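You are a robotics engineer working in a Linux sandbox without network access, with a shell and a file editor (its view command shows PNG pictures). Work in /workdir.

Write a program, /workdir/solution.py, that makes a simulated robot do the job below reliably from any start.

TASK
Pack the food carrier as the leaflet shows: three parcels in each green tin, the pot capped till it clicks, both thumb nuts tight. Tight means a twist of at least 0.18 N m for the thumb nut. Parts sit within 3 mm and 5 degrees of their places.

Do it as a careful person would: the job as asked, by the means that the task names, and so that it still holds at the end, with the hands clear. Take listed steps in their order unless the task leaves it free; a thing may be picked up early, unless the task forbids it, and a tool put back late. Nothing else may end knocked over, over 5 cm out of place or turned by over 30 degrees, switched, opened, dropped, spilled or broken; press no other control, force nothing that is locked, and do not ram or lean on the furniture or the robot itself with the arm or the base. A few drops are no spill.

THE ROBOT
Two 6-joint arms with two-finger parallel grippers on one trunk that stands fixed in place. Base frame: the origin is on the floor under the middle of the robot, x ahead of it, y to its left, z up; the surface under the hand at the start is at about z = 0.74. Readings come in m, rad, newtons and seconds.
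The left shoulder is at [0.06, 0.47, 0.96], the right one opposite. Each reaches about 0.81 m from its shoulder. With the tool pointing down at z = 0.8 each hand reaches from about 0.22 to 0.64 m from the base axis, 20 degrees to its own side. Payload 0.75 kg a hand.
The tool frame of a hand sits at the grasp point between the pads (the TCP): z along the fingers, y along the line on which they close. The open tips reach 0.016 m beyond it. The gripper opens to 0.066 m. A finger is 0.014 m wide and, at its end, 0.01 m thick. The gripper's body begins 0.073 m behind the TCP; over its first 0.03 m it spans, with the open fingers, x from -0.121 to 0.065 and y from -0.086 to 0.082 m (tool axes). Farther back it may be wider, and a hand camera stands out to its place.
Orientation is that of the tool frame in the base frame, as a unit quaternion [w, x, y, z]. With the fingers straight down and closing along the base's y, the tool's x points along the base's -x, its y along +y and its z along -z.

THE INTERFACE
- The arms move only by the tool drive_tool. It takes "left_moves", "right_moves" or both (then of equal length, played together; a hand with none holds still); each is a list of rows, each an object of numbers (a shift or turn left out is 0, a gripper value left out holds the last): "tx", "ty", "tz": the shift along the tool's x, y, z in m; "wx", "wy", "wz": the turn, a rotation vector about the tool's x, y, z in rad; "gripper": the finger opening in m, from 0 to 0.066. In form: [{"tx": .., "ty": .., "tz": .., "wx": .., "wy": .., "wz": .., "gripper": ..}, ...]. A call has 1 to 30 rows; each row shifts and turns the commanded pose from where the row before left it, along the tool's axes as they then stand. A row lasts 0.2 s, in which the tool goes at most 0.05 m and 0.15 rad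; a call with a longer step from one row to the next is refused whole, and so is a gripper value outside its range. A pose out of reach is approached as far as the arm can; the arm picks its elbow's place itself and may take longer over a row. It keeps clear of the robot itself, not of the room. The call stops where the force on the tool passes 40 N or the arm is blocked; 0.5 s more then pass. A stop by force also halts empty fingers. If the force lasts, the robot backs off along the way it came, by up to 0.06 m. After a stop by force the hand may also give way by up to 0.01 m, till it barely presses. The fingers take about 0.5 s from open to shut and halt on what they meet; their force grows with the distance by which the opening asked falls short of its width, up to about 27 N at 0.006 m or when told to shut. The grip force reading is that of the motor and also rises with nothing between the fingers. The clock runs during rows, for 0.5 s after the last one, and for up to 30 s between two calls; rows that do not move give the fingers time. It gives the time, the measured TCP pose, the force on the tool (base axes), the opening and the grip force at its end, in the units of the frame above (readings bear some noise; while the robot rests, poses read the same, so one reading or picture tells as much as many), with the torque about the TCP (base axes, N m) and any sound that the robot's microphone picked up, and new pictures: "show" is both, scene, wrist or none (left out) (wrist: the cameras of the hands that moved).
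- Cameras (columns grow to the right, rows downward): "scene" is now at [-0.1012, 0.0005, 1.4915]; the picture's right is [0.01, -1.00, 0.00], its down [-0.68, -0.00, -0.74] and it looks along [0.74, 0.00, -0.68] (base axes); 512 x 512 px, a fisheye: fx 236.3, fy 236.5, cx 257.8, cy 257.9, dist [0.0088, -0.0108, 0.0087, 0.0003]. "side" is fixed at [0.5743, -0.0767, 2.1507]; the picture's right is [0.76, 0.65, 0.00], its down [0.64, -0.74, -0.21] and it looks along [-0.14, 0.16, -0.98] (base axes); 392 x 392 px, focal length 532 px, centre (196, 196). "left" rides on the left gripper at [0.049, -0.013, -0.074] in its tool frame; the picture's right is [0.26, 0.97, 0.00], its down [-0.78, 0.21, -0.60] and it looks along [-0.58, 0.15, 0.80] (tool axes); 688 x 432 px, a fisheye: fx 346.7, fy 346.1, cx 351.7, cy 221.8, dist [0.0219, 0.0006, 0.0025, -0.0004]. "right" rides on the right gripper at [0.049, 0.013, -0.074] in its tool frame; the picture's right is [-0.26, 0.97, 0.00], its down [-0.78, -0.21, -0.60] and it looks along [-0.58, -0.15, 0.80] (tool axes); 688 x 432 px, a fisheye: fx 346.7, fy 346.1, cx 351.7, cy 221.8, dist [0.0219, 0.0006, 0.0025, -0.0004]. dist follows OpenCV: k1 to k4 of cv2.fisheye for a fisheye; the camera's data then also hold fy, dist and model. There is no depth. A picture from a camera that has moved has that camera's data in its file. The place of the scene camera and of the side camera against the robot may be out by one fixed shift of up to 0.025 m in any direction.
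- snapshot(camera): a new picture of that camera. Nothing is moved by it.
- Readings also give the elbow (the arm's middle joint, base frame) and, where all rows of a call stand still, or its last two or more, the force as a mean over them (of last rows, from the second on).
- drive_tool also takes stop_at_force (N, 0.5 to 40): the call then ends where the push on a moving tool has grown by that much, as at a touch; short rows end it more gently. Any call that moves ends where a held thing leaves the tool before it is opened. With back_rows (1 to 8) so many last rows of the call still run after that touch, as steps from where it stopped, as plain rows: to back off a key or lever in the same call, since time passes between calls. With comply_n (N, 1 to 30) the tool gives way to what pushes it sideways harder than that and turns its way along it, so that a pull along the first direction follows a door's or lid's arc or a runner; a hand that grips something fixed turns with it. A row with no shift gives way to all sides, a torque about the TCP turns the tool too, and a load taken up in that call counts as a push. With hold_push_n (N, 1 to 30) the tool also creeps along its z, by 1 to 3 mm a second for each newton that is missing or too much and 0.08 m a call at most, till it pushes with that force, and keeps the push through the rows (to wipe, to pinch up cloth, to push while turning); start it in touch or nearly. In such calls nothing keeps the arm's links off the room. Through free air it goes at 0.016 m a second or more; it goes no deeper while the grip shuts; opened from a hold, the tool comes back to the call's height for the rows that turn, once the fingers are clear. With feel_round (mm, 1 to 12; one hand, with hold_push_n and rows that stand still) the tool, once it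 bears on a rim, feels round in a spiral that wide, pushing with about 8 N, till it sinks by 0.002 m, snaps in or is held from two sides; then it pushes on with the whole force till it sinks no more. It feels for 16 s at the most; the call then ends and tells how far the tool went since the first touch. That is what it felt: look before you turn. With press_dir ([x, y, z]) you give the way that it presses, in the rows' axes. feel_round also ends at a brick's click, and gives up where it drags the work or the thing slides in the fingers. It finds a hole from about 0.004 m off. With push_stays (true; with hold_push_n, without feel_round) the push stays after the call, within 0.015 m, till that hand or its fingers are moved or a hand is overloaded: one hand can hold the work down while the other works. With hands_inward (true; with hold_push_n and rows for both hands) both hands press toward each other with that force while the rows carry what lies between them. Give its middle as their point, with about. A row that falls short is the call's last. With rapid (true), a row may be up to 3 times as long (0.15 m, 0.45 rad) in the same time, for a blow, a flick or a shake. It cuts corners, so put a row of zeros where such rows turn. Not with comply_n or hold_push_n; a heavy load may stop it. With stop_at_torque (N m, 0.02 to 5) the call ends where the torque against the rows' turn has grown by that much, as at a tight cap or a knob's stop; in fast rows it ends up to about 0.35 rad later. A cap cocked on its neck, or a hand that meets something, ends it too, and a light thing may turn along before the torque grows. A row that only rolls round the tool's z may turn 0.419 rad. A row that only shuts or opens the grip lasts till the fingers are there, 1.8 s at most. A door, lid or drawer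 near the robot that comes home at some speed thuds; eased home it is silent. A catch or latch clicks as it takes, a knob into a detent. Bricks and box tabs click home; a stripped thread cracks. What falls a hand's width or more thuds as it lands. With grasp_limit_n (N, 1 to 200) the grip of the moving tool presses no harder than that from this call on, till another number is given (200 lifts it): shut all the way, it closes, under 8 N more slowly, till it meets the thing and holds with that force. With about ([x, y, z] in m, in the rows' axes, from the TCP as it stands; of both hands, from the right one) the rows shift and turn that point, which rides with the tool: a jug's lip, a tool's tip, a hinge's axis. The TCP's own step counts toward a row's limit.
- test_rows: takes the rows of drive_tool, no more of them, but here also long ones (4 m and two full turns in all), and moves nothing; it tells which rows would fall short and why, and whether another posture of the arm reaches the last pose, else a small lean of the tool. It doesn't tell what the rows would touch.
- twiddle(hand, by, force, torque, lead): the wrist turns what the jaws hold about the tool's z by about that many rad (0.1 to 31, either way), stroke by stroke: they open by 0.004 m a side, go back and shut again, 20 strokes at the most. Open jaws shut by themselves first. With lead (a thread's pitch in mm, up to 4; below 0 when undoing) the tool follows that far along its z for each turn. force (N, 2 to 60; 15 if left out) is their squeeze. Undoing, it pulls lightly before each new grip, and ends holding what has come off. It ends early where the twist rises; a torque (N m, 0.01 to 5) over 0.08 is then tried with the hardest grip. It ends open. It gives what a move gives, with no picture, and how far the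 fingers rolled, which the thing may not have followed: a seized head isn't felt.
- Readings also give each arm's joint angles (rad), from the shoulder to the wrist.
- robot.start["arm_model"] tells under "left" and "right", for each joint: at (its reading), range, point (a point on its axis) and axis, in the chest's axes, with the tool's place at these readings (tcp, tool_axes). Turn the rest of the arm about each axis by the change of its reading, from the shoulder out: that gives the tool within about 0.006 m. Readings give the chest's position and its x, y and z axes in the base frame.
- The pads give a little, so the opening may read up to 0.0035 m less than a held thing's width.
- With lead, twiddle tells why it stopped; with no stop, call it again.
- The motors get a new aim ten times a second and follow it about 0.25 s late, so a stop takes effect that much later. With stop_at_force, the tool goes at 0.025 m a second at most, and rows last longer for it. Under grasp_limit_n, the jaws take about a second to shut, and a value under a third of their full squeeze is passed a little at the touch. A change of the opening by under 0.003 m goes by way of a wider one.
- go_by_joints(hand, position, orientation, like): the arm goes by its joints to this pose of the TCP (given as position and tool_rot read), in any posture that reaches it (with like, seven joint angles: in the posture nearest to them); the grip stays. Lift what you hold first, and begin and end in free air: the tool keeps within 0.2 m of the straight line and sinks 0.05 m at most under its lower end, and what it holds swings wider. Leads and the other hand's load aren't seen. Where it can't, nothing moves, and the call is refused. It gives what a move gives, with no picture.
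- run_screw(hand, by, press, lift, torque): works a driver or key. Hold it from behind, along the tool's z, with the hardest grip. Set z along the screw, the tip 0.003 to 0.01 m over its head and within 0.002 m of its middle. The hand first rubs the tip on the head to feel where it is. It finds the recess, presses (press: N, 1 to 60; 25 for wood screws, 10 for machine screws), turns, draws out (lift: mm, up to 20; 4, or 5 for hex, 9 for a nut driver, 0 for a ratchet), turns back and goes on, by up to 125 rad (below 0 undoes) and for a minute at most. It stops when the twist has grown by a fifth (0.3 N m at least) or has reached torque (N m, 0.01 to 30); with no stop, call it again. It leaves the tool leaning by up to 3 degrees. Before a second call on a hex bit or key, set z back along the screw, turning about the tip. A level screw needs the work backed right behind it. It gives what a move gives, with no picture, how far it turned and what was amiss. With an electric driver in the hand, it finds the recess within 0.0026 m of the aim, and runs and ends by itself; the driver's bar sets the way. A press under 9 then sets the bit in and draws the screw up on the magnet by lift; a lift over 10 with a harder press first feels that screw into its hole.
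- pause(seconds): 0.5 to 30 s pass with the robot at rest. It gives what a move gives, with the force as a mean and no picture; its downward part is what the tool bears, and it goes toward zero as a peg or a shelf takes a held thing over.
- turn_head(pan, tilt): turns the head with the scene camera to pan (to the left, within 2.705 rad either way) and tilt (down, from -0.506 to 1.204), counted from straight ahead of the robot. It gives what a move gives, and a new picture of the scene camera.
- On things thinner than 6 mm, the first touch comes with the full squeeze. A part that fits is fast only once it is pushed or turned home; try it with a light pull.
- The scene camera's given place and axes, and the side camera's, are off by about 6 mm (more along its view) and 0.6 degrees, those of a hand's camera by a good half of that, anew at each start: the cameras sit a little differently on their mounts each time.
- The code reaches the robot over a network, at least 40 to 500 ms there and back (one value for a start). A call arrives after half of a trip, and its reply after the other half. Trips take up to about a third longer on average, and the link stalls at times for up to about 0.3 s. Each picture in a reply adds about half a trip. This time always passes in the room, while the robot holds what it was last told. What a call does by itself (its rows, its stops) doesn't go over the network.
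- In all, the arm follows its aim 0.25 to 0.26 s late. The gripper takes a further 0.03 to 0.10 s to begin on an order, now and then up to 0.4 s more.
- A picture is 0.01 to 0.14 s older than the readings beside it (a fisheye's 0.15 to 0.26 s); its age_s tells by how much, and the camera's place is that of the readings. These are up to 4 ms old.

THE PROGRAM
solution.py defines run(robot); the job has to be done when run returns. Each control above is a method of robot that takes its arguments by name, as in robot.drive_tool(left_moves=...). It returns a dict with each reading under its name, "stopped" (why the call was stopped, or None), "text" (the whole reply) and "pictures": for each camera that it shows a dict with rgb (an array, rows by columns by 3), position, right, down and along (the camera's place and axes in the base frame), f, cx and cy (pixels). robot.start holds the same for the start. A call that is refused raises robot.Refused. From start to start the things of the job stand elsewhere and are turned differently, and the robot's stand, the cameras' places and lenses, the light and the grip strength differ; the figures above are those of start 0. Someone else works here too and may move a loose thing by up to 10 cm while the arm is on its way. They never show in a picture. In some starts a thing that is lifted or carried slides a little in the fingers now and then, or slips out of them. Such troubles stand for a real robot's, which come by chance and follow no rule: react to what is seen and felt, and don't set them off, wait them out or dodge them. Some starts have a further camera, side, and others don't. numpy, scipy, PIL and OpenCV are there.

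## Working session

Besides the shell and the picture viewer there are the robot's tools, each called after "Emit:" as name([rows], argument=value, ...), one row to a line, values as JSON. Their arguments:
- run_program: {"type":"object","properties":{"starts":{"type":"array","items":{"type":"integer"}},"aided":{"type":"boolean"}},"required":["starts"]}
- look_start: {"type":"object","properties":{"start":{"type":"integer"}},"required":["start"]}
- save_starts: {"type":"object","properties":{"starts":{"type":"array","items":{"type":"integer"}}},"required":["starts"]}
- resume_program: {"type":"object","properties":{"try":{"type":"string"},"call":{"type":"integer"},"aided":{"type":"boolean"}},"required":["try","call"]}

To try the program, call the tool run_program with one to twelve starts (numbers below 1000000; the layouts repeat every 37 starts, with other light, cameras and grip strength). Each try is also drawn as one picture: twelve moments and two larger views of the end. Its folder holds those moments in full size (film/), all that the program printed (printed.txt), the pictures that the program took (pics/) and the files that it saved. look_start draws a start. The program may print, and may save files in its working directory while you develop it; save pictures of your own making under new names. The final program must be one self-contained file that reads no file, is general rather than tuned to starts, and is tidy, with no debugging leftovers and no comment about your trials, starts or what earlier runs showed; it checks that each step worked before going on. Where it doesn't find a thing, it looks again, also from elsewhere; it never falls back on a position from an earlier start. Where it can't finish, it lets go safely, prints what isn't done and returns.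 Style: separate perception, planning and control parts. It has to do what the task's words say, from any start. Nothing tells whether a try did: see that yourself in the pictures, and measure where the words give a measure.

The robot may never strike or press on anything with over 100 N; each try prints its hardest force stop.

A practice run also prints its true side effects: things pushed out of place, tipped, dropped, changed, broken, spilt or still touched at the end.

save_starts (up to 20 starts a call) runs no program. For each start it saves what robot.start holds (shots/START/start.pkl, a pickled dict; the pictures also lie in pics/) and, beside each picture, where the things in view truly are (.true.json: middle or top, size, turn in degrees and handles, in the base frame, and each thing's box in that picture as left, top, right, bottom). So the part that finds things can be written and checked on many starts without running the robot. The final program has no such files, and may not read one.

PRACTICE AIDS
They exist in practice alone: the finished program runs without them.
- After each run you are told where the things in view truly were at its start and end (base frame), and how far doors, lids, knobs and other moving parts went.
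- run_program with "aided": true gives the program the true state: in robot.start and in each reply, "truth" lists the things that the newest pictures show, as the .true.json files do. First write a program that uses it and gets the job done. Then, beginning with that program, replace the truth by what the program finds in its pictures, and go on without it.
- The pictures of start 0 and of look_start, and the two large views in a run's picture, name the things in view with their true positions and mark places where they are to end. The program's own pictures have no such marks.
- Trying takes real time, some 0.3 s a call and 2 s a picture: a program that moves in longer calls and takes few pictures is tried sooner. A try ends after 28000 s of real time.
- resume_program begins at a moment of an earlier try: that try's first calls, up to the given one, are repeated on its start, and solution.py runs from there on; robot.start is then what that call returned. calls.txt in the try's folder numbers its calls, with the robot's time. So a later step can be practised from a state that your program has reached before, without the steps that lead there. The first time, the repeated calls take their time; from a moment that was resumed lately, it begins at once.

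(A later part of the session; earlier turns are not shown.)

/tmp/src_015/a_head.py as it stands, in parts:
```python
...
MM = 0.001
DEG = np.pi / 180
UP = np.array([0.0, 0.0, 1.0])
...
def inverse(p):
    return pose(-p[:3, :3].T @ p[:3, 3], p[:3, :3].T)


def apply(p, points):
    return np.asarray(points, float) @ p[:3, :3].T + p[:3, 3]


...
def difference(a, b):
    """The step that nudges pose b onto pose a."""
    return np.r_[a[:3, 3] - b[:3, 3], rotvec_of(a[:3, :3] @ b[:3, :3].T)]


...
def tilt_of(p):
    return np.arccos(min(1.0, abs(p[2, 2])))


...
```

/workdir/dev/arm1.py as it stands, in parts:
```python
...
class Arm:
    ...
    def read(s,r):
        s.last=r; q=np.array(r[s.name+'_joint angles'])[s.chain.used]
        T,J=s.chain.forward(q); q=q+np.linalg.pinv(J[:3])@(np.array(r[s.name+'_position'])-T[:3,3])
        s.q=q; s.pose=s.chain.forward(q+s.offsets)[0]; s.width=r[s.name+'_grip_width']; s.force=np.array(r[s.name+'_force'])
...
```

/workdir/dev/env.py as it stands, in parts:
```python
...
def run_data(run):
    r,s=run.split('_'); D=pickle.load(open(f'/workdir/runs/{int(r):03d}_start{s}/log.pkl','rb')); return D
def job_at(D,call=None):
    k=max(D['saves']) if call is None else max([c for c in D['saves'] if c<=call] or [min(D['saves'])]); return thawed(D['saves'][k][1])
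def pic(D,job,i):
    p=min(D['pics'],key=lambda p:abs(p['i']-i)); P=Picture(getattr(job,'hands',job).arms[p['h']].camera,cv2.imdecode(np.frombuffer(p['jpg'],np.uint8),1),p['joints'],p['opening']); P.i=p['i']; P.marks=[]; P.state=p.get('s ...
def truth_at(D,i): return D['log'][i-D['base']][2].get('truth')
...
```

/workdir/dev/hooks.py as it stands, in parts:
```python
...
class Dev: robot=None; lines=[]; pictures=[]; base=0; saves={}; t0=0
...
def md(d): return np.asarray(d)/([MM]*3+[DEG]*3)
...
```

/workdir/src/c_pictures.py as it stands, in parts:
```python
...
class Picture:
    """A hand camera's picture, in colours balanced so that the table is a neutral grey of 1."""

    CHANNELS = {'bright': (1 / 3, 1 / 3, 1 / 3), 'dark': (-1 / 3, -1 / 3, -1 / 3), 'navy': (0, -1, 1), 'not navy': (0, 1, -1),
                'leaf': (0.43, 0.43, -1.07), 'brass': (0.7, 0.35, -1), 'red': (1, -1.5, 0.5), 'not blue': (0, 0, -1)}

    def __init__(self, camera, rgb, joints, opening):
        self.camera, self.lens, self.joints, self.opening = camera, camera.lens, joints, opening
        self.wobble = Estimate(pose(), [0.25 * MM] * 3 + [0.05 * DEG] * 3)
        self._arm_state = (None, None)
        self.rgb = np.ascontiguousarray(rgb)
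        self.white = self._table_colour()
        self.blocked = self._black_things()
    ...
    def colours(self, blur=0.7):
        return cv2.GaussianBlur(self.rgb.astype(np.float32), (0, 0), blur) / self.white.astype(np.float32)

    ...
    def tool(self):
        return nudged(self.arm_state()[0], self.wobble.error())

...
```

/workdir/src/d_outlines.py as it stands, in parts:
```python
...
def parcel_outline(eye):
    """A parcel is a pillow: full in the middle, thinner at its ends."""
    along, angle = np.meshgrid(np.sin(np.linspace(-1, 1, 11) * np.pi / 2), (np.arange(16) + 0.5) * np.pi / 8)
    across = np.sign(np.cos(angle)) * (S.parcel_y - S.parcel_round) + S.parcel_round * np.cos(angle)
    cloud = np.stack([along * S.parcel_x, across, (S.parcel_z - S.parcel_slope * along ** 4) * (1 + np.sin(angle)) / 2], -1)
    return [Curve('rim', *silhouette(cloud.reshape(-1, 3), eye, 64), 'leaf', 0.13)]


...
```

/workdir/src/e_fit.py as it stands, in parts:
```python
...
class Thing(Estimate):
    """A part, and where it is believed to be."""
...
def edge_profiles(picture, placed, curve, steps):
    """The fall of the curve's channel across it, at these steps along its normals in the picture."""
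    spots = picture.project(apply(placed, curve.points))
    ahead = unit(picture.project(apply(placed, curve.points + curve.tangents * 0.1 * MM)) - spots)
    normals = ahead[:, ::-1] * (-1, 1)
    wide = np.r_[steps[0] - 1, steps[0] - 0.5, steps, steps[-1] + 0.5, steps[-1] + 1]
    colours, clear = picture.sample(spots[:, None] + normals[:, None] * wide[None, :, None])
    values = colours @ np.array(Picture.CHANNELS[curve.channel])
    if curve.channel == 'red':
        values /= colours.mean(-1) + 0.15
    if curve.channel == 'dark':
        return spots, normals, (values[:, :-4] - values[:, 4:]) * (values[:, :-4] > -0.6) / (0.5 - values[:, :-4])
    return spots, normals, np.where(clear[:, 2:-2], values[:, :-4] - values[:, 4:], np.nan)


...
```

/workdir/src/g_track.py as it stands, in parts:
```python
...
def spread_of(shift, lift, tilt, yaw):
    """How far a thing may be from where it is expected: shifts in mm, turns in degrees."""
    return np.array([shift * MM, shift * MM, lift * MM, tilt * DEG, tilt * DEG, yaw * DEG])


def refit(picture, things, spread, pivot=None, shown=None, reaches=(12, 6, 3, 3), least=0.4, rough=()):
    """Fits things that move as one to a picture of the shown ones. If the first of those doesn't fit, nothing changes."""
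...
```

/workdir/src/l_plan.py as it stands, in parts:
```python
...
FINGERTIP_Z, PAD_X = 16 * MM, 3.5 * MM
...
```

View /workdir/v/a.png

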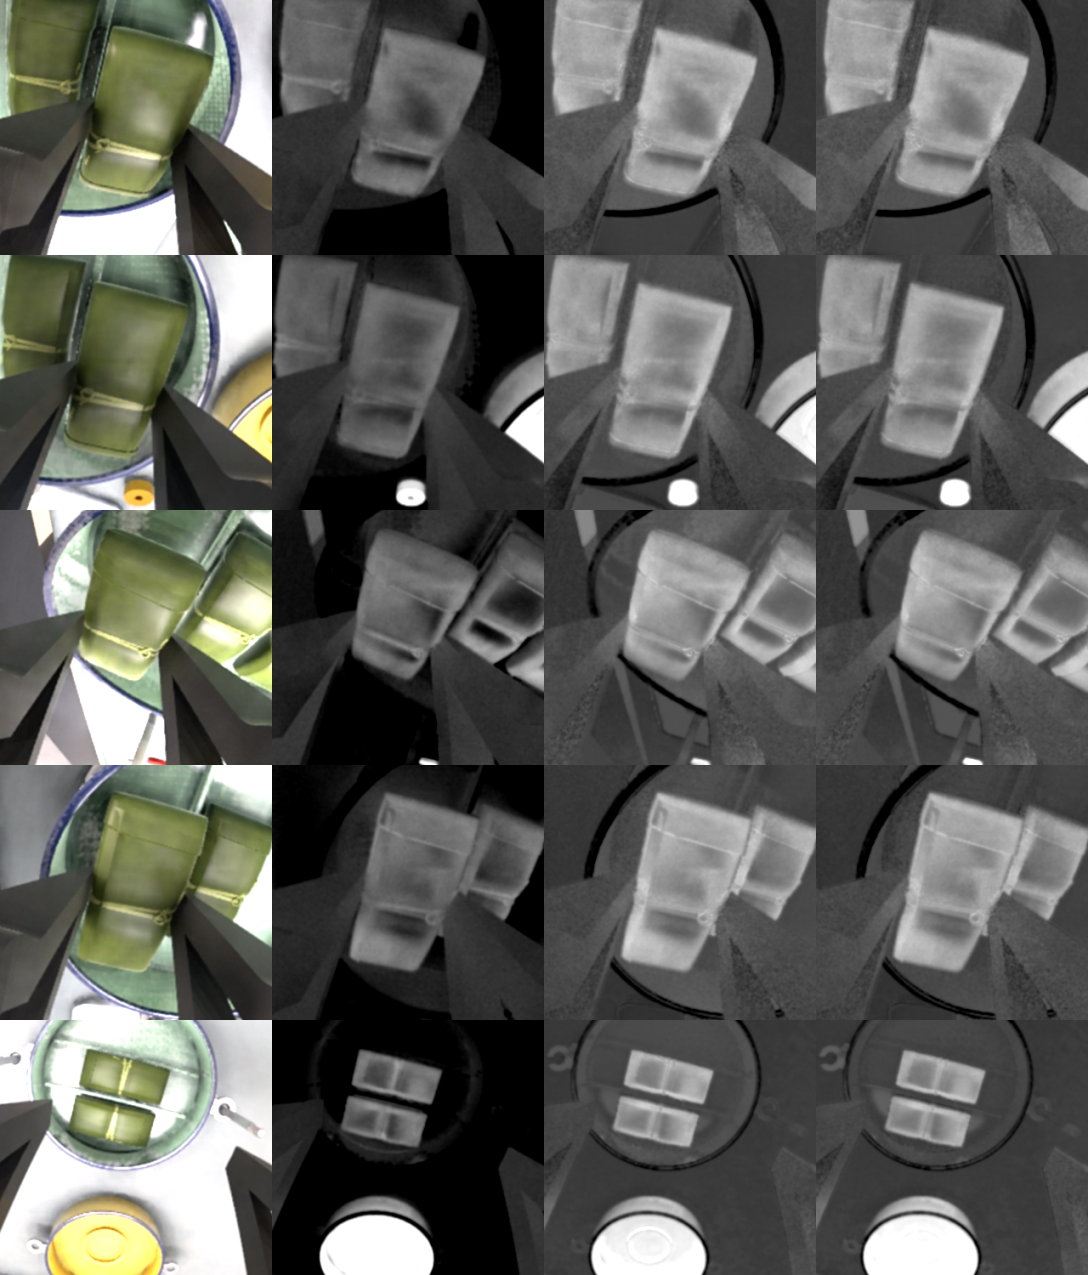

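```bash
cd /workdir; cat dev/shape.py; cat src/f_detect.py | sed -n 1,135p
```

```text
# fits a kind's dimensions to close pictures: shape.py KIND dim,dim,... [write]
exec(open('/workdir/dev/env.py').read())
import re,os
from scipy.sparse import lil_matrix
from scipy.sparse.linalg import lsqr
kind=globals()[sys.argv[1]]; dims=[d for d in sys.argv[2].split(',') if d]
RUNS=os.environ.get('RUNS','13_0,13_7,13_13,13_19').split(',')
names={'carrier frame':FRAME,'ribbed tin':GREEN_TIN,'sauce tin':SAUCE_TIN,'carrier lid':LID,'steamed leaf parcel':PARCEL,'chilli paste pot':POT,'pot cap':CAP,'thumb nut':NUT}
data=[]  # (run, tag, sighting)
for run in RUNS:
    D=run_data(run); job=job_at(D,0); r,s=run.split('_'); static=None
    for line in open(f'/workdir/runs/{int(r):03d}_start{s}/notes.txt'):
        m=re.match(r' *(\d+) (?:shot )?(side|far|near|at|shut|held|seen) '+kind.name+r' \[',line)
        if not m: continue
        i,tag=int(m[1]),m[2]; P=pic(D,job,i); p0=[p for n,p in P.state if n==kind.name][0]
        T=[t for t in truth_at(D,i) or [] if names.get(t['name']) is kind and flat_distance(np.array(t['centre']),p0[:3,3])<0.012]
        if not T or abs(T[0]['centre'][2]-kind.height/2-p0[2,3])>0.05: continue
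        t=T[0]; P.wobble.spread=np.array([.4*MM]*3+[.08*DEG]*3)
        if tag in('shut','held'):
            if tag=='held' and 'shot' in line and t['centre'][2]-kind.height/2<0.75: continue
            if t['tilt']>1 or ('shot' not in line and not fresh): continue
            fresh=False
            if 'shot' in line and static is not None: p0=static.pose
            th=Thing(kind,upright(*p0[:2,3],t['centre'][2]-kind.height/2,yaw_of(p0)),np.array([5*MM,5*MM,.6*MM,.6*DEG,.6*DEG,5*DEG]))
            if tag=='held' and 'shot' in line:
                prev=data[-1][2]; th.pose=P.tool@inverse(prev.picture.tool)@prev.thing.pose
        else:
            if static is None or flat_distance(static.position,p0[:3,3])>0.01: static=Thing(kind,upright(*p0[:2,3],round((t['centre'][2]-kind.height/2-.74)/.004)*.004+.74,yaw_of(p0)),np.array([5*MM,5*MM,.2*MM,.1*DEG,.1*DEG,5*DEG]))
            th=static; fresh=True
        sg=Sighting(P,th); fit([sg],[th,P.wobble],(14,8,5,3)); data.append((run,tag,sg))
def pts(sg): return np.vstack([c.points for c in sg.thing.curves(sg.picture)])
free=list({id(e):e for _,_,sg in data for e in (sg.thing,sg.picture.wobble)}.values()); place={id(e):6*k for k,e in enumerate(free)}; n=6*len(free)
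start={d:getattr(S,d) for d in dims}
for it in range(7 if dims else 1):
    H=np.zeros((n+len(dims),)*2); g=np.zeros(n+len(dims))
    for e in free:
        k=place[id(e)]; H[k:k+6,k:k+6]+=np.diag(e.spread**-2.); g[k:k+6]+=e.error()/e.spread**2
    for j,d in enumerate(dims): H[n+j,n+j]+=(3*MM)**-2; g[n+j]+=(getattr(S,d)-start[d])/(3*MM)**2
    for _,_,sg in data:
        sg.measure(8 if it<2 else 4); r=sg.misses(); w=sg.weights/(1+(r/(3 if it<2 else 1.5))**2)**2/1.5**2; J=np.zeros((len(r),len(g))); base=sg.points
        for e in (sg.thing,sg.picture.wobble):
            p=e.pose
            for c in range(6):
                e.pose=nudged(p,np.eye(6)[c]*1e-5); J[:,place[id(e)]+c]=(sg.misses()-r)/1e-5
            e.pose=p
        for j,d in enumerate(dims):
            v=getattr(S,d); setattr(S,d,v+5e-5); q=pts(sg); setattr(S,d,v)
            if len(q)==len(base): sg.points=q; J[:,n+j]=np.clip((sg.misses()-r)/5e-5,-8000,8000); sg.points=base
        H+=J.T@(J*w[:,None]); g+=J.T@(w*r)
    st=-np.linalg.solve(H,g)
    for e in free: e.move(st[place[id(e)]:place[id(e)]+6])
    for j,d in enumerate(dims): setattr(S,d,getattr(S,d)+st[n+j])
sd=np.sqrt(np.diag(np.linalg.inv(H)))[n:]
print({d:f'{getattr(S,d)*1e3:.2f}+-{e*1e3:.2f}' for d,e in zip(dims,sd)},len(data))
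ims=[]
for tag in ('side','far','seen','near','at','shut','held'):
    sgs=[sg for _,t,sg in data if t==tag]
    if not sgs: continue
    out=[]
    for sg in sgs: sg.measure(4)
    for lab in sorted(set(np.concatenate([sg.labels for sg in sgs]))):
        r=np.concatenate([sg.misses()[(sg.labels==lab)&(sg.weights>.25)] for sg in sgs]); vis=sum((sg.visible&(sg.labels==lab)).sum() for sg in sgs)
        if len(r): out.append(f'{lab} {np.median(r):.2f}/{np.median(np.abs(r))*1.48:.2f}/{len(r)/max(vis,1):.2f}')
    print(tag,len(sgs),' | '.join(out),'zerr',np.round(np.mean([sg.thing.error()[2] for sg in sgs])*1e3,2),'wob',np.round(np.sqrt(np.mean([np.sum(sg.picture.wobble.error()[:3]**2) for sg in sgs]))*1e3,2))
for run,tag,sg in data:
    if tag in os.environ.get('SHOW','at,held').split(','):
        note_fit(sg); ims.append(shown(sg.picture,1,(200,20,500,290) if kind not in ROUND_PARTS else (120,0,688,300)))
sheet(ims[:int(os.environ.get('N',8))],4 if kind not in ROUND_PARTS else 3)
if 'write' in sys.argv:
    s=open('/workdir/src/b_dims.py').read()
    for d in dims: s=re.sub(rf'    {d}: float = [-\d.]+',f'    {d}: float = {getattr(S,d)*1e3:.2f}',s)
    open('/workdir/src/b_dims.py','w').write(s)


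# ======================================================================================
# Perception: finding the parts
# ======================================================================================

def shades(colours):
    """Brightness, and how red against green and how yellow against blue a colour is."""
    red, green, blue = np.moveaxis(colours, -1, 0)
    bright = (red + green + blue) / 3 + 1e-3
    return bright, (red - green) / bright, ((red + green) / 2 - blue) / bright


def is_mint(bright, red, yellow):
    return (red < -0.04) & (yellow > -0.02) & (yellow < 0.25) & (bright > 0.45) & (bright < 1.3)


def is_pale_mint(bright, red, yellow):
    return (red < -0.025) & (yellow > -0.02) & (yellow < 0.2) & (bright > 1.12)


def is_golden(bright, red, yellow):
    return (yellow > 0.3) & (red > 0.0) & (red < 0.7 * yellow)


def is_brass(bright, red, yellow):
    return (yellow > np.where(bright > 1.3, 0.13, 0.4)) & (red > -0.03) & (red < 0.66 * yellow)


def is_steel(bright, red, yellow):
    return ((bright > 1.3) | (red > 0.025)) & (bright > 0.7) & (red > -0.02) & (red < 0.12) & (np.abs(yellow) < 0.16)


def is_leaf(bright, red, yellow):
    return (yellow > 0.19) & (red < 0.03) & (red > -0.6 * yellow) & (bright > 0.17)


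def is_red(bright, red, yellow):
    return (red > 0.14) & (yellow < red)


@dataclass(frozen=True)
class Kind:
    """A kind of part. From above it shows as a patch of its colour, of this half length and width, at this height."""
    name: str
    outline: object
    has_colour: object
    half_size: tuple
    level: float
    height: float
    yaw_marks: tuple = ()

    @property
    def spread(self):
        return ON_TABLE if self.yaw_marks else ON_TABLE_OR_TRAY


EARS = ('ear', 'hole')
FRAME = Kind('frame', frame_outline, is_steel, (70 * MM,), 3 * MM, 138 * MM, ('tab',))
GREEN_TIN = Kind('green tin', ribbed_tin_outline, is_mint, (63.5 * MM,), 36 * MM, 38 * MM, EARS)
SAUCE_TIN = Kind('yellow tin', tin_outline, is_golden, (63.5 * MM,), 36 * MM, 38 * MM, EARS)
LID = Kind('lid', lid_outline, is_pale_mint, (63 * MM,), 8 * MM, 44 * MM, EARS)
PARCEL = Kind('parcel', parcel_outline, is_leaf, (33 * MM, 15.5 * MM), 10 * MM, 17 * MM)
POT = Kind('pot', pot_outline, is_red, (22 * MM,), 24 * MM, 26 * MM)
CAP = Kind('cap', cap_outline, is_red, (28 * MM,), 8 * MM, 10 * MM)
NUT = Kind('thumb nut', nut_outline, is_brass, (14 * MM,), 12 * MM, 16 * MM)
TINS = (GREEN_TIN, SAUCE_TIN)
ROUND_PARTS = (FRAME, *TINS, LID)
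KINDS = ROUND_PARTS + (PARCEL, POT, CAP, NUT)

WORK_AREA = np.array([(0.12, -0.6), (0.82, 0.8)])


class PlanView:
    """A picture as a camera in the same place would take it looking straight down."""

    WIDEST, CELL = 1.5, 1 / 110

    def __init__(self, picture):
        self.eye = picture.eye[:3, 3]
        x, y = np.mgrid[-self.WIDEST:self.WIDEST:self.CELL, -self.WIDEST:self.WIDEST:self.CELL].astype(np.float32)
        self.rays = np.stack([x, y, 0 * x - 1], -1)
        colours, clear = picture.sample(picture.project(self.eye + self.rays))
        spots = self.spots(TABLE_Z)[..., :2]
        self.clear = clear & (np.hypot(x, y) < self.WIDEST) & (spots > WORK_AREA[0]).all(2) & (spots < WORK_AREA[1]).all(2)
        self.shades = shades(colours.astype(np.float32))

    def spots(self, z):
        return self.eye + self.rays * (self.eye[2] - z)

    def kernels(self, kind, z, yaw):
        """Masks for the inner margin of a kind's patch and for the band round it."""
        cell = self.CELL * (self.eye[2] - z)
        cells = int((max(kind.half_size) + 10 * MM) / cell)
        x, y = np.mgrid[-cells:cells + 1, -cells:cells + 1] * cell
        if len(kind.half_size) == 1:
            outside = np.hypot(x, y) - kind.half_size[0]
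        else:
            along, across = x * np.cos(yaw) + y * np.sin(yaw), y * np.cos(yaw) - x * np.sin(yaw)
            outside = np.maximum(np.abs(along) - kind.half_size[0], np.abs(across) - kind.half_size[1])
        masks = (outside < -1 * MM) & (outside > -15 * MM), (outside > 1 * MM) & (outside < 7 * MM)
        return [(mask / mask.sum()).astype(np.float32) for mask in masks]

    def patches(self, kind, foot=TABLE_Z, least=0.5):
        """The poses at which a patch of this kind's colour and shape shows, best first."""
        z = foot + kind.level
        coloured = kind.has_colour(*self.shades) & self.clear
        if coloured.sum() < 20:
            return []
        layers = np.array([coloured, self.clear], np.float32)
        yaws = [0.0] if len(kind.half_size) == 1 else np.arange(0, np.pi, 15 * DEG)
        scores = []
        for yaw in yaws:
            inner, band = (fftconvolve(layers, kernel[None], 'same', axes=(1, 2)) for kernel in self.kernels(kind, z, yaw))
            scores.append(inner[0] / np.maximum(inner[1], 0.6) - band[0] / np.maximum(band[1], 0.3))
        best, spots, found = np.max(scores, 0), self.spots(z), []
        while best.max() > least and len(found) < 10:
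            cell = np.unravel_index(np.argmax(best), best.shape)
            found.append(upright(*spots[cell][:2], foot, yaws[int(np.argmax([score[cell] for score in scores]))]))
            best[np.linalg.norm(spots - spots[cell], axis=2) < 1.8 * min(kind.half_size)] = 0
        return found


def detect(picture, kinds, spread=None, foot=TABLE_Z):
    """Sightings of all things of these kinds whose outline fits the picture."""
    view, found = PlanView(picture), []
    for kind in kinds:
        for guess in view.patches(kind, foot):
            sighting = Sighting(picture, Thing(kind, guess, ON_TABLE if spread is None else spread), ('rim',))
            fit([sighting], [sighting.thing], (12, 8, 5, 3) if kind.yaw_marks else (6, 4, 3))
            of_all, of_visible = sighting.support(within=1.5 if kind.yaw_marks else 2.5)
            if of_all > 0.45 and of_visible > 0.65:
                sighting.middle = picture.project(sighting.thing.position + UP * kind.level)
                found.append(sighting)
    return found
```

```bash
cd /workdir; export OMP_NUM_THREADS=1 OPENBLAS_NUM_THREADS=1; export RUNS=23_2,23_5,23_7,23_10,23_16; echo before; python3 dev/shape.py PARCEL ""; python3 - <<'E'
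p='/workdir/src/e_fit.py'; s=open(p).read()
s=s.replace("""    if curve.channel == 'red':
        values /= colours.mean(-1) + 0.15
""","""    if curve.channel in ('red', 'leaf'):
        values /= colours.mean(-1) + 0.15
    if curve.channel == 'leaf':
        values = np.maximum(values, 0)
""")
open(p,'w').write(s)
p='/workdir/src/c_pictures.py'; s=open(p).read()
s=s.replace("'leaf': (0.43, 0.43, -1.07)","'leaf': (0.6, 0.4, -1)")
open(p,'w').write(s)
p='/workdir/src/d_outlines.py'; s=open(p).read()
s=s.replace("64), 'leaf', 0.13)","64), 'leaf', 0.16)")
open(p,'w').write(s)
E
echo after; python3 dev/shape.py PARCEL parcel_x,parcel_y,parcel_z,parcel_slope,parcel_round write
```

```text
before
{} 126
seen 43 rim 0.10/0.40/0.95 zerr -0.05 wob 0.28
near 43 rim 0.01/0.48/0.91 zerr -0.05 wob 0.29
held 40 rim -0.04/0.42/0.96 zerr 0.14 wob 0.18
after
{'parcel_x': '31.62+-0.07', 'parcel_y': '14.28+-0.02', 'parcel_z': '14.99+-0.24', 'parcel_slope': '5.56+-0.21', 'parcel_round': '3.73+-0.09'} 126
seen 43 rim 0.12/0.45/0.96 zerr 0.0 wob 0.29
near 43 rim -0.07/0.54/0.95 zerr 0.0 wob 0.32
held 40 rim -0.03/0.46/0.97 zerr 0.13 wob 0.16
```

```bash
cd /workdir; export OMP_NUM_THREADS=1 OPENBLAS_NUM_THREADS=1; cat > dev/held.py <<'E'
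# held.py KIND runs : replays the held fits
exec(open('/workdir/dev/env.py').read())
import re
kind=globals()[sys.argv[1]]; rows=[]
for run in sys.argv[2:]:
    D=run_data(run); job=job_at(D,0); r,s=run.split('_'); grip=None; done=set()
    for line in open(f'/workdir/runs/{int(r):03d}_start{s}/notes.txt'):
        if re.match(r' *\d+ near ',line): grip=None
        m=re.match(r' *(\d+) (held '+kind.name+'|TROUBLE the '+kind.name+' has shifted)',line)
        if not m: continue
        i=int(m[1]); P=pic(D,job,i); tool=P.tool
        if grip is None: th=Thing(kind,[p for n,p in P.state if n==kind.name][0])
        else: th=Thing(kind,tool@inverse(grip))
        pad=apply(tool,(PAD_X,0,FINGERTIP_Z-4*MM)); before=th.pose; Dev.lines=[]
        ok=refit(P,[th],spread_of(1,2,4,4),pad,reaches=(8,5,3,3),least=0.12,rough=(24,12,6))
        T=[t for t in truth_at(D,i) or [] if np.linalg.norm(np.array(t['centre'])-apply(th.pose,UP*kind.height/2))<0.015]
        sup=[float(x) for x in Dev.lines[-1].split()[-2:]]; d=md(difference(th.pose,before))
        if grip is not None: rows.append(np.r_[d,sup])
        if not ok or sup[1]<0.7 or np.abs(d[3:]).max()>2.5 or np.abs(d[:3]).max()>1.2: print(run,i,ok,d,sup,'tilt',round(tilt_of(th.pose)/DEG,1),[t['tilt'] for t in T])
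        grip=inverse(th.pose)@tool
rows=np.array(rows); print(len(rows),np.round(rows[:,:6].std(0),2).tolist(),np.percentile(rows[:,7],[0,5,50]).tolist())
E
python3 dev/held.py PARCEL 23_2 23_5 23_7 23_9 23_10 23_16; for k in GREEN_TIN SAUCE_TIN LID POT CAP NUT; do echo $k; python3 dev/held.py $k 23_7 23_9 23_16 18_0 18_4 18_13 18_19; done
```

```text
23_2 100 True [ 0.2  0.2 -1.2  4.3 -1.9  0.1] [0.77, 0.92] tilt 3.5 [0, 2]
23_2 132 True [ 0.4  0.3 -0.9  3.9 -2.6  0.3] [0.7, 0.88] tilt 4.3 [1]
23_2 310 True [-0.3  0.2  0.2  2.7  0.4  0.2] [0.56, 0.8] tilt 3.2 [0]
23_5 306 True [ 0.3 -0.3 -3.  -1.1 -2.1  0.1] [0.7, 0.9] tilt 2.6 [2]
23_7 150 True [ 0.3  0.1 -1.3  3.3 -2.1  0.2] [0.67, 0.88] tilt 3.7 [1]
23_7 320 True [ 0.2  0.   0.2 -0.1 -0.9  0.3] [0.58, 0.69] tilt 0.3 [1]
23_9 166 True [-1.2  0.6  1.2 -1.1  0.9 -0.5] [0.61, 0.91] tilt 1.2 [2]
23_9 263 True [ 0.4  0.1 -0.2  0.9 -1.5  0.3] [0.47, 0.68] tilt 5.7 [0]
23_9 266 True [ 0.7 -0.2  1.3 -2.7 -6.2  1. ] [0.61, 0.91] tilt 5.2 [4]
23_9 292 True [ 0.2 -0.6  0.1 -3.7 -1.5 -0.9] [0.48, 0.91] tilt 5.7 [2]
23_9 361 True [-0.1  0.2  1.5  2.6 -0.7 -0.1] [0.7, 0.94] tilt 4.2 [1]
23_10 96 True [ 0.4  0.2 -1.8  5.5 -1.1  0.6] [0.72, 0.87] tilt 5.2 [0, 1]
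23_16 95 True [ 0.5 -0.1 -1.6  3.5 -2.5  0.5] [0.72, 0.87] tilt 4.0 [0, 1]
23_16 218 True [ 0.3  0.1 -0.3  3.1 -0.8 -0.2] [0.62, 0.83] tilt 3.8 [0, 0, 3]
92 [0.25, 0.26, 0.65, 1.34, 1.06, 0.37] [0.69, 0.7855, 0.91]
GREEN_TIN
18_19 91 False [ 0.  0.  0.  0.  0. -0.] [0.0, 0.0] tilt 3.8 []
42 [0.16, 0.09, 0.16, 0.08, 0.12, 0.1] [0.86, 0.86, 0.965]
SAUCE_TIN
23_7 346 True [ 2.   0.9 -1.4  0.6 -1.4 -2.3] [0.41, 1.0] tilt 2.3 [2]
21 [0.44, 0.24, 0.32, 0.2, 0.32, 0.5] [0.82, 0.83, 0.96]
LID
18_13 275 True [-0.6 -1.4  0.1 -3.2  0.9  0.3] [0.53, 0.94] tilt 3.3 [3]
20 [0.19, 0.43, 0.14, 0.93, 0.32, 0.32] [0.88, 0.8895000000000001, 0.98]
POT
23_7 403 True [-0.1  0.  -6.5  0.   0.  -0.3] [0.85, 0.93] tilt 0.6 [0, 1]
23_16 404 True [-3.7 -1.6  2.9 -4.7  6.8 -1. ] [0.8, 0.86] tilt 9.1 [1]
23_16 406 True [ 4.   1.9 -2.2  4.7 -6.9  1. ] [0.9, 0.96] tilt 8.0 [0, 8]
18_0 189 True [ 2.8  1.1  2.6  2.  -6.9  0.1] [0.72, 0.81] tilt 6.7 [1]
18_0 191 True [-3.  -1.1 -2.2 -1.9  6.8 -0.1] [0.87, 0.88] tilt 7.0 [0, 7]
28 [1.29, 0.55, 1.53, 1.36, 2.59, 0.28] [0.81, 0.8235, 0.94]
CAP
23_16 433 True [ 1.3  0.9  0.2 -4.7  4.9 -0.9] [0.87, 0.93] tilt 7.1 [2]
23_16 452 True [-0.2  1.3 -0.1 -5.5 -0.  -1.4] [0.82, 0.86] tilt 6.0 [5]
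23_16 454 True [ 0.1 -1.1  0.4  5.   0.4  1.2] [0.92, 0.96] tilt 5.5 [1]
18_0 213 True [ 0.  -0.1 -0.1 -0.  -0.  -2.7] [0.95, 0.97] tilt 1.2 [0]
18_4 223 True [ 0.4 -1.4  0.1  5.5  1.4  1.6] [0.88, 0.93] tilt 4.7 [0]
18_4 232 True [ 0.1  0.1  0.1  2.7  1.6 -0.9] [0.9, 0.9] tilt 3.9 [0, 1, 5]
18_13 227 True [ 0.2 -0.3 -0.3 -3.3 -1.6 -1.3] [0.93, 0.98] tilt 4.3 [2]
24 [0.29, 0.42, 0.27, 2.16, 1.25, 0.9] [0.71, 0.826, 0.93]
NUT
23_16 597 True [-0.5 -0.2 -0.2  0.1  2.7 -0.6] [0.65, 0.87] tilt 2.4 [4]
18_0 284 True [ 0.8  0.7 -1.4  2.2  0.4 -0.4] [0.73, 0.77] tilt 22.7 [0]
18_0 380 True [-0.5  0.2  0.4  1.7  3.1  0.4] [0.78, 0.9] tilt 1.7 [1]
18_13 335 True [-0.  -0.   0.2 19.5 13.9  1.6] [0.6, 0.64] tilt 24.0 [0]
18_13 394 True [-0.5 -0.9  1.3  6.3 23.2 -1.3] [0.6, 0.65] tilt 24.0 [0]
18_19 419 True [ 0.1 -0.2  0.6 11.1 18.7  1.1] [0.8, 0.8] tilt 2.2 [22]
48 [0.29, 0.27, 0.39, 3.34, 4.61, 0.55] [0.64, 0.75, 0.875]
```

```bash
cd /workdir && wc -l src/*.py && grep -E "TRY|j6|stopped|heard" runs/023_start7/notes.txt | tail -60
```

```text
   107 src/a_head.py
    58 src/b_dims.py
   139 src/c_pictures.py
   147 src/d_outlines.py
   186 src/e_fit.py
   135 src/f_detect.py
   110 src/g_chart.py
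    74 src/g_ground.py
   118 src/g_track.py
    77 src/k_chain.py
   161 src/l_plan.py
   193 src/l_room.py
   144 src/m_arm.py
   236 src/n_handle.py
    83 src/n_handle2.py
   220 src/n_job.py
  2188 total
299   l p [536.1 -18.1 787.9] e [  1.5   0.7 -11.9  -0.4   0.    0. ] F [-8.5  8.1  2.8] w 2.40 stopped in row 5 (left hand): the held thing left the tool; the commanded pose is now the measured one
299 TROUBLE the left arm stopped in row 5 (left hand): the held thing left the tool; the commanded pose is now the measured one
326   l p [257.  351.2 824. ] e [-4.3  1.1  1.2 -0.4  0.7 -1. ] F [-1.6  0.4 -3.6] w 30.20 stopped in row 2 (left hand): the force on the tool passed its limit at 47 N (the readings are from after the stop); the commanded pose is now the measured one
461   l p [292.1 342.2 869.8] e [ 1.2  0.5  4.  -0.1 -0.3 -0.1] F [-2.1  1.  22.5] w 0.20  heard: snap
539    j6 -148.80 tq 85.38 sq 16.50 ame[280, 344, 809]y-100t0 lid[280, 345, 883]y80t0 nut[266, 266, 880]y56t0
546    j6 -149.03 tq 85.99 sq 17.10 ame[279, 342, 810]y-100t0 lid[279, 343, 883]y80t0 nut[265, 265, 880]y121t1
553    j6 -148.68 tq 101.03 sq 16.90 ame[279, 341, 809]y-100t0 lid[278, 340, 883]y80t0 nut[264, 263, 878]y-125t0
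559    j6 -148.51 tq 8.74 sq 17.40 ame[279, 341, 809]y-100t0 lid[279, 340, 883]y80t0 nut[265, 263, 877]y-55t0
566    j6 -148.22 tq 40.03 sq 18.60 ame[279, 340, 809]y-100t0 lid[279, 340, 883]y80t0 nut[265, 263, 876]y10t0
636    j6 -148.11 tq 117.77 sq 18.60 ame[279, 341, 809]y-100t0 lid[279, 340, 883]y80t0 nut[265, 263, 876]y10t0 nut[293, 418, 879]y150t0
643    j6 -148.63 tq 89.98 sq 18.80 ame[278, 341, 809]y-99t0 lid[278, 341, 883]y81t0 nut[265, 263, 876]y11t0 nut[291, 419, 879]y-148t0
650    j6 -148.80 tq 37.78 sq 18.20 ame[278, 342, 809]y-100t0 lid[277, 342, 883]y80t0 nut[264, 264, 876]y11t0 nut[291, 420, 878]y-90t0
657    j6 -148.91 tq 14.02 sq 17.10 ame[277, 343, 809]y-99t0 lid[276, 343, 883]y81t0 nut[265, 265, 876]y12t0 nut[289, 421, 877]y-20t0
664    j6 -149.31 tq 18.26 sq 17.30 ame[275, 346, 809]y-99t0 lid[275, 345, 883]y81t0 nut[263, 268, 876]y12t0 nut[288, 424, 876]y52t0
671    j6 -149.31 tq 28.20 sq 18.60 ame[275, 346, 809]y-99t0 lid[275, 346, 883]y81t0 nut[263, 268, 876]y12t0 nut[287, 424, 875]y124t0
677    j6 -149.83 tq 90.62 sq 17.10 ame[275, 346, 809]y-98t0 lid[274, 346, 883]y82t0 nut[263, 268, 876]y12t0 nut[286, 424, 875]y-166t0
683    j6 -149.83 tq 37.63 sq 17.10 ame[274, 347, 809]y-98t0 lid[274, 347, 884]y82t1 nut[263, 269, 876]y13t0 nut[286, 425, 874]y-93t0
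689   l p [292.4 423.3 889.2] e [  -8.1    5.7   -3.4   -1.5   -0.5 -118.7] F [-3.   0.6  0.1] w 23.90 stopped in row 6 (left hand): the torque grew by the amount asked; the commanded pose is now the measured one
689    j6 90.93 tq -120.31 sq 16.60 ame[274, 347, 809]y-98t0 lid[274, 347, 884]y82t1 nut[263, 269, 876]y13t0 nut[286, 425, 874]y-137t0
706    j6 -148.51 tq 102.72 sq 15.80 ame[274, 347, 809]y-99t0 lid[274, 347, 884]y81t1 nut[262, 268, 876]y92t0 nut[286, 425, 874]y-138t0
713    j6 -147.59 tq 162.92 sq 15.90 ame[274, 346, 809]y-99t0 lid[273, 346, 883]y81t0 nut[262, 268, 875]y164t0 nut[286, 424, 874]y-138t0
720   l p [267.4 267.3 889.5] e [  -1.5   -0.5   -2.5   -0.7    0.8 -162.9] F [-0.9  1.6  0.1] w 24.20 stopped in row 11 (left hand): the torque grew by the amount asked; the commanded pose is now the measured one
720    j6 48.41 tq -54.61 sq 17.30 ame[274, 346, 809]y-98t0 lid[273, 346, 883]y81t0 nut[262, 268, 875]y72t0 nut[286, 424, 874]y-137t0
723 TRY 0.20 0.07
725    j6 50.42 tq 113.02 sq 24.10 ame[274, 346, 809]y-99t0 lid[273, 346, 883]y81t0 nut[262, 268, 874]y-27t0 nut[286, 424, 874]y-138t0
728 TRY 0.25 0.07
730    j6 50.88 tq 212.76 sq 23.70 ame[274, 346, 809]y-99t0 lid[273, 346, 883]y81t0 nut[262, 268, 874]y-125t0 nut[286, 424, 874]y-138t0
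733 TRY 0.30 0.07
735   l p [267.7 267.5 889.1] e [ 0.3  0.2 -0.3  0.4 -0.2 38.4] F [-1.7  1.4 -0.6] w 24.40 stopped in row 18 (left hand): the torque grew by the amount asked; the commanded pose is now the measured one
735    j6 86.92 tq -92.16 sq 24.40 ame[274, 346, 809]y-99t0 lid[273, 346, 883]y81t0 nut[262, 268, 874]y-173t0 nut[286, 424, 874]y-138t0
738 TRY 0.30 0.20
740    j6 -19.71 tq 372.62 sq 24.70 ame[274, 346, 809]y-99t0 lid[273, 345, 883]y81t0 nut[261, 268, 874]y-173t0 nut[286, 424, 874]y-138t0
745 TRY 0.35 0.07
747    j6 52.02 tq 310.78 sq 23.60 ame[274, 346, 809]y-99t0 lid[273, 345, 883]y81t0 nut[261, 268, 874]y-174t0 nut[286, 424, 874]y-138t0
751 TRY 0.35 0.20
753    j6 -20.00 tq 236.58 sq 24.30 ame[273, 345, 809]y-100t0 lid[273, 345, 883]y80t0 nut[260, 268, 874]y-174t0 nut[287, 423, 874]y-139t0
757 TRY 0.40 0.30
759    j6 -19.71 tq 313.98 sq 24.20 ame[273, 345, 809]y-100t0 lid[273, 345, 883]y80t0 nut[260, 268, 874]y-174t0 nut[287, 423, 874]y-139t0
762 TRY 0.25 0.07
764   l p [266.8 267.3 889.4] e [-0.9 -0.2  0.2  0.3 -0.3 37.5] F [-0.4  0.4 -0.2] w 24.50 stopped in row 18 (left hand): the torque grew by the amount asked; the commanded pose is now the measured one
764    j6 86.29 tq -83.51 sq 24.00 ame[273, 345, 809]y-100t0 lid[273, 345, 883]y80t0 nut[260, 268, 874]y-174t0 nut[287, 423, 874]y-139t0
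779 TRY 0.20 0.07
781   l p [293.  423.4 888.8] e [-0.3  0.7 -2.3  0.2  0.2 76.7] F [-2.6  0.4 -0.2] w 24.20 stopped in row 7 (left hand): the torque grew by the amount asked; the commanded pose is now the measured one
781    j6 125.19 tq -64.85 sq 24.30 ame[273, 345, 809]y-100t0 lid[273, 345, 883]y80t0 nut[260, 268, 874]y-174t0 nut[287, 423, 874]y-139t0
785 TRY 0.25 0.07
787   l p [293.4 422.5 889. ] e [ 0.3 -0.9  0.2  0.3 -0.  76.6] F [-3.6  1.2 -0.3] w 24.30 stopped in row 8 (left hand): the torque grew by the amount asked; the commanded pose is now the measured one
787    j6 125.42 tq -58.56 sq 24.30 ame[273, 345, 809]y-100t0 lid[273, 345, 883]y80t0 nut[260, 268, 874]y-174t0 nut[286, 423, 874]y-139t0
790 TRY 0.30 0.07
792    j6 51.68 tq 403.12 sq 23.70 ame[273, 345, 809]y-100t0 lid[273, 345, 883]y80t0 nut[260, 268, 874]y-174t0 nut[287, 423, 874]y-139t0
796 TRY 0.30 0.20
798    j6 -19.71 tq 369.60 sq 23.80 ame[273, 346, 809]y-100t0 lid[273, 345, 883]y80t0 nut[260, 268, 874]y-174t0 nut[287, 423, 874]y-139t0
802 TRY 0.35 0.07
804    j6 52.20 tq 365.09 sq 24.00 ame[273, 346, 809]y-100t0 lid[273, 345, 883]y80t0 nut[260, 268, 874]y-174t0 nut[287, 423, 874]y-139t0
807 TRY 0.35 0.20
809    j6 -19.48 tq 429.24 sq 24.20 ame[273, 346, 809]y-100t0 lid[273, 345, 883]y80t0 nut[260, 268, 874]y-174t0 nut[287, 423, 874]y-139t0
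813 TRY 0.40 0.30
815    j6 -19.60 tq 369.11 sq 23.70 ame[273, 346, 809]y-100t0 lid[272, 345, 883]y80t0 nut[260, 268, 874]y-174t0 nut[287, 423, 874]y-139t0
818 TRY 0.25 0.07
820   l p [293.5 423.5 889.1] e [ 0.1  1.   0.1  0.   0.2 39.4] F [-3.  -0.1  0.1] w 24.30 stopped in row 17 (left hand): the torque grew by the amount asked; the commanded pose is now the measured one
820    j6 87.61 tq -21.04 sq 24.10 ame[273, 346, 809]y-100t0 lid[272, 345, 883]y80t0 nut[260, 268, 874]y-174t0 nut[287, 423, 874]y-139t0
```

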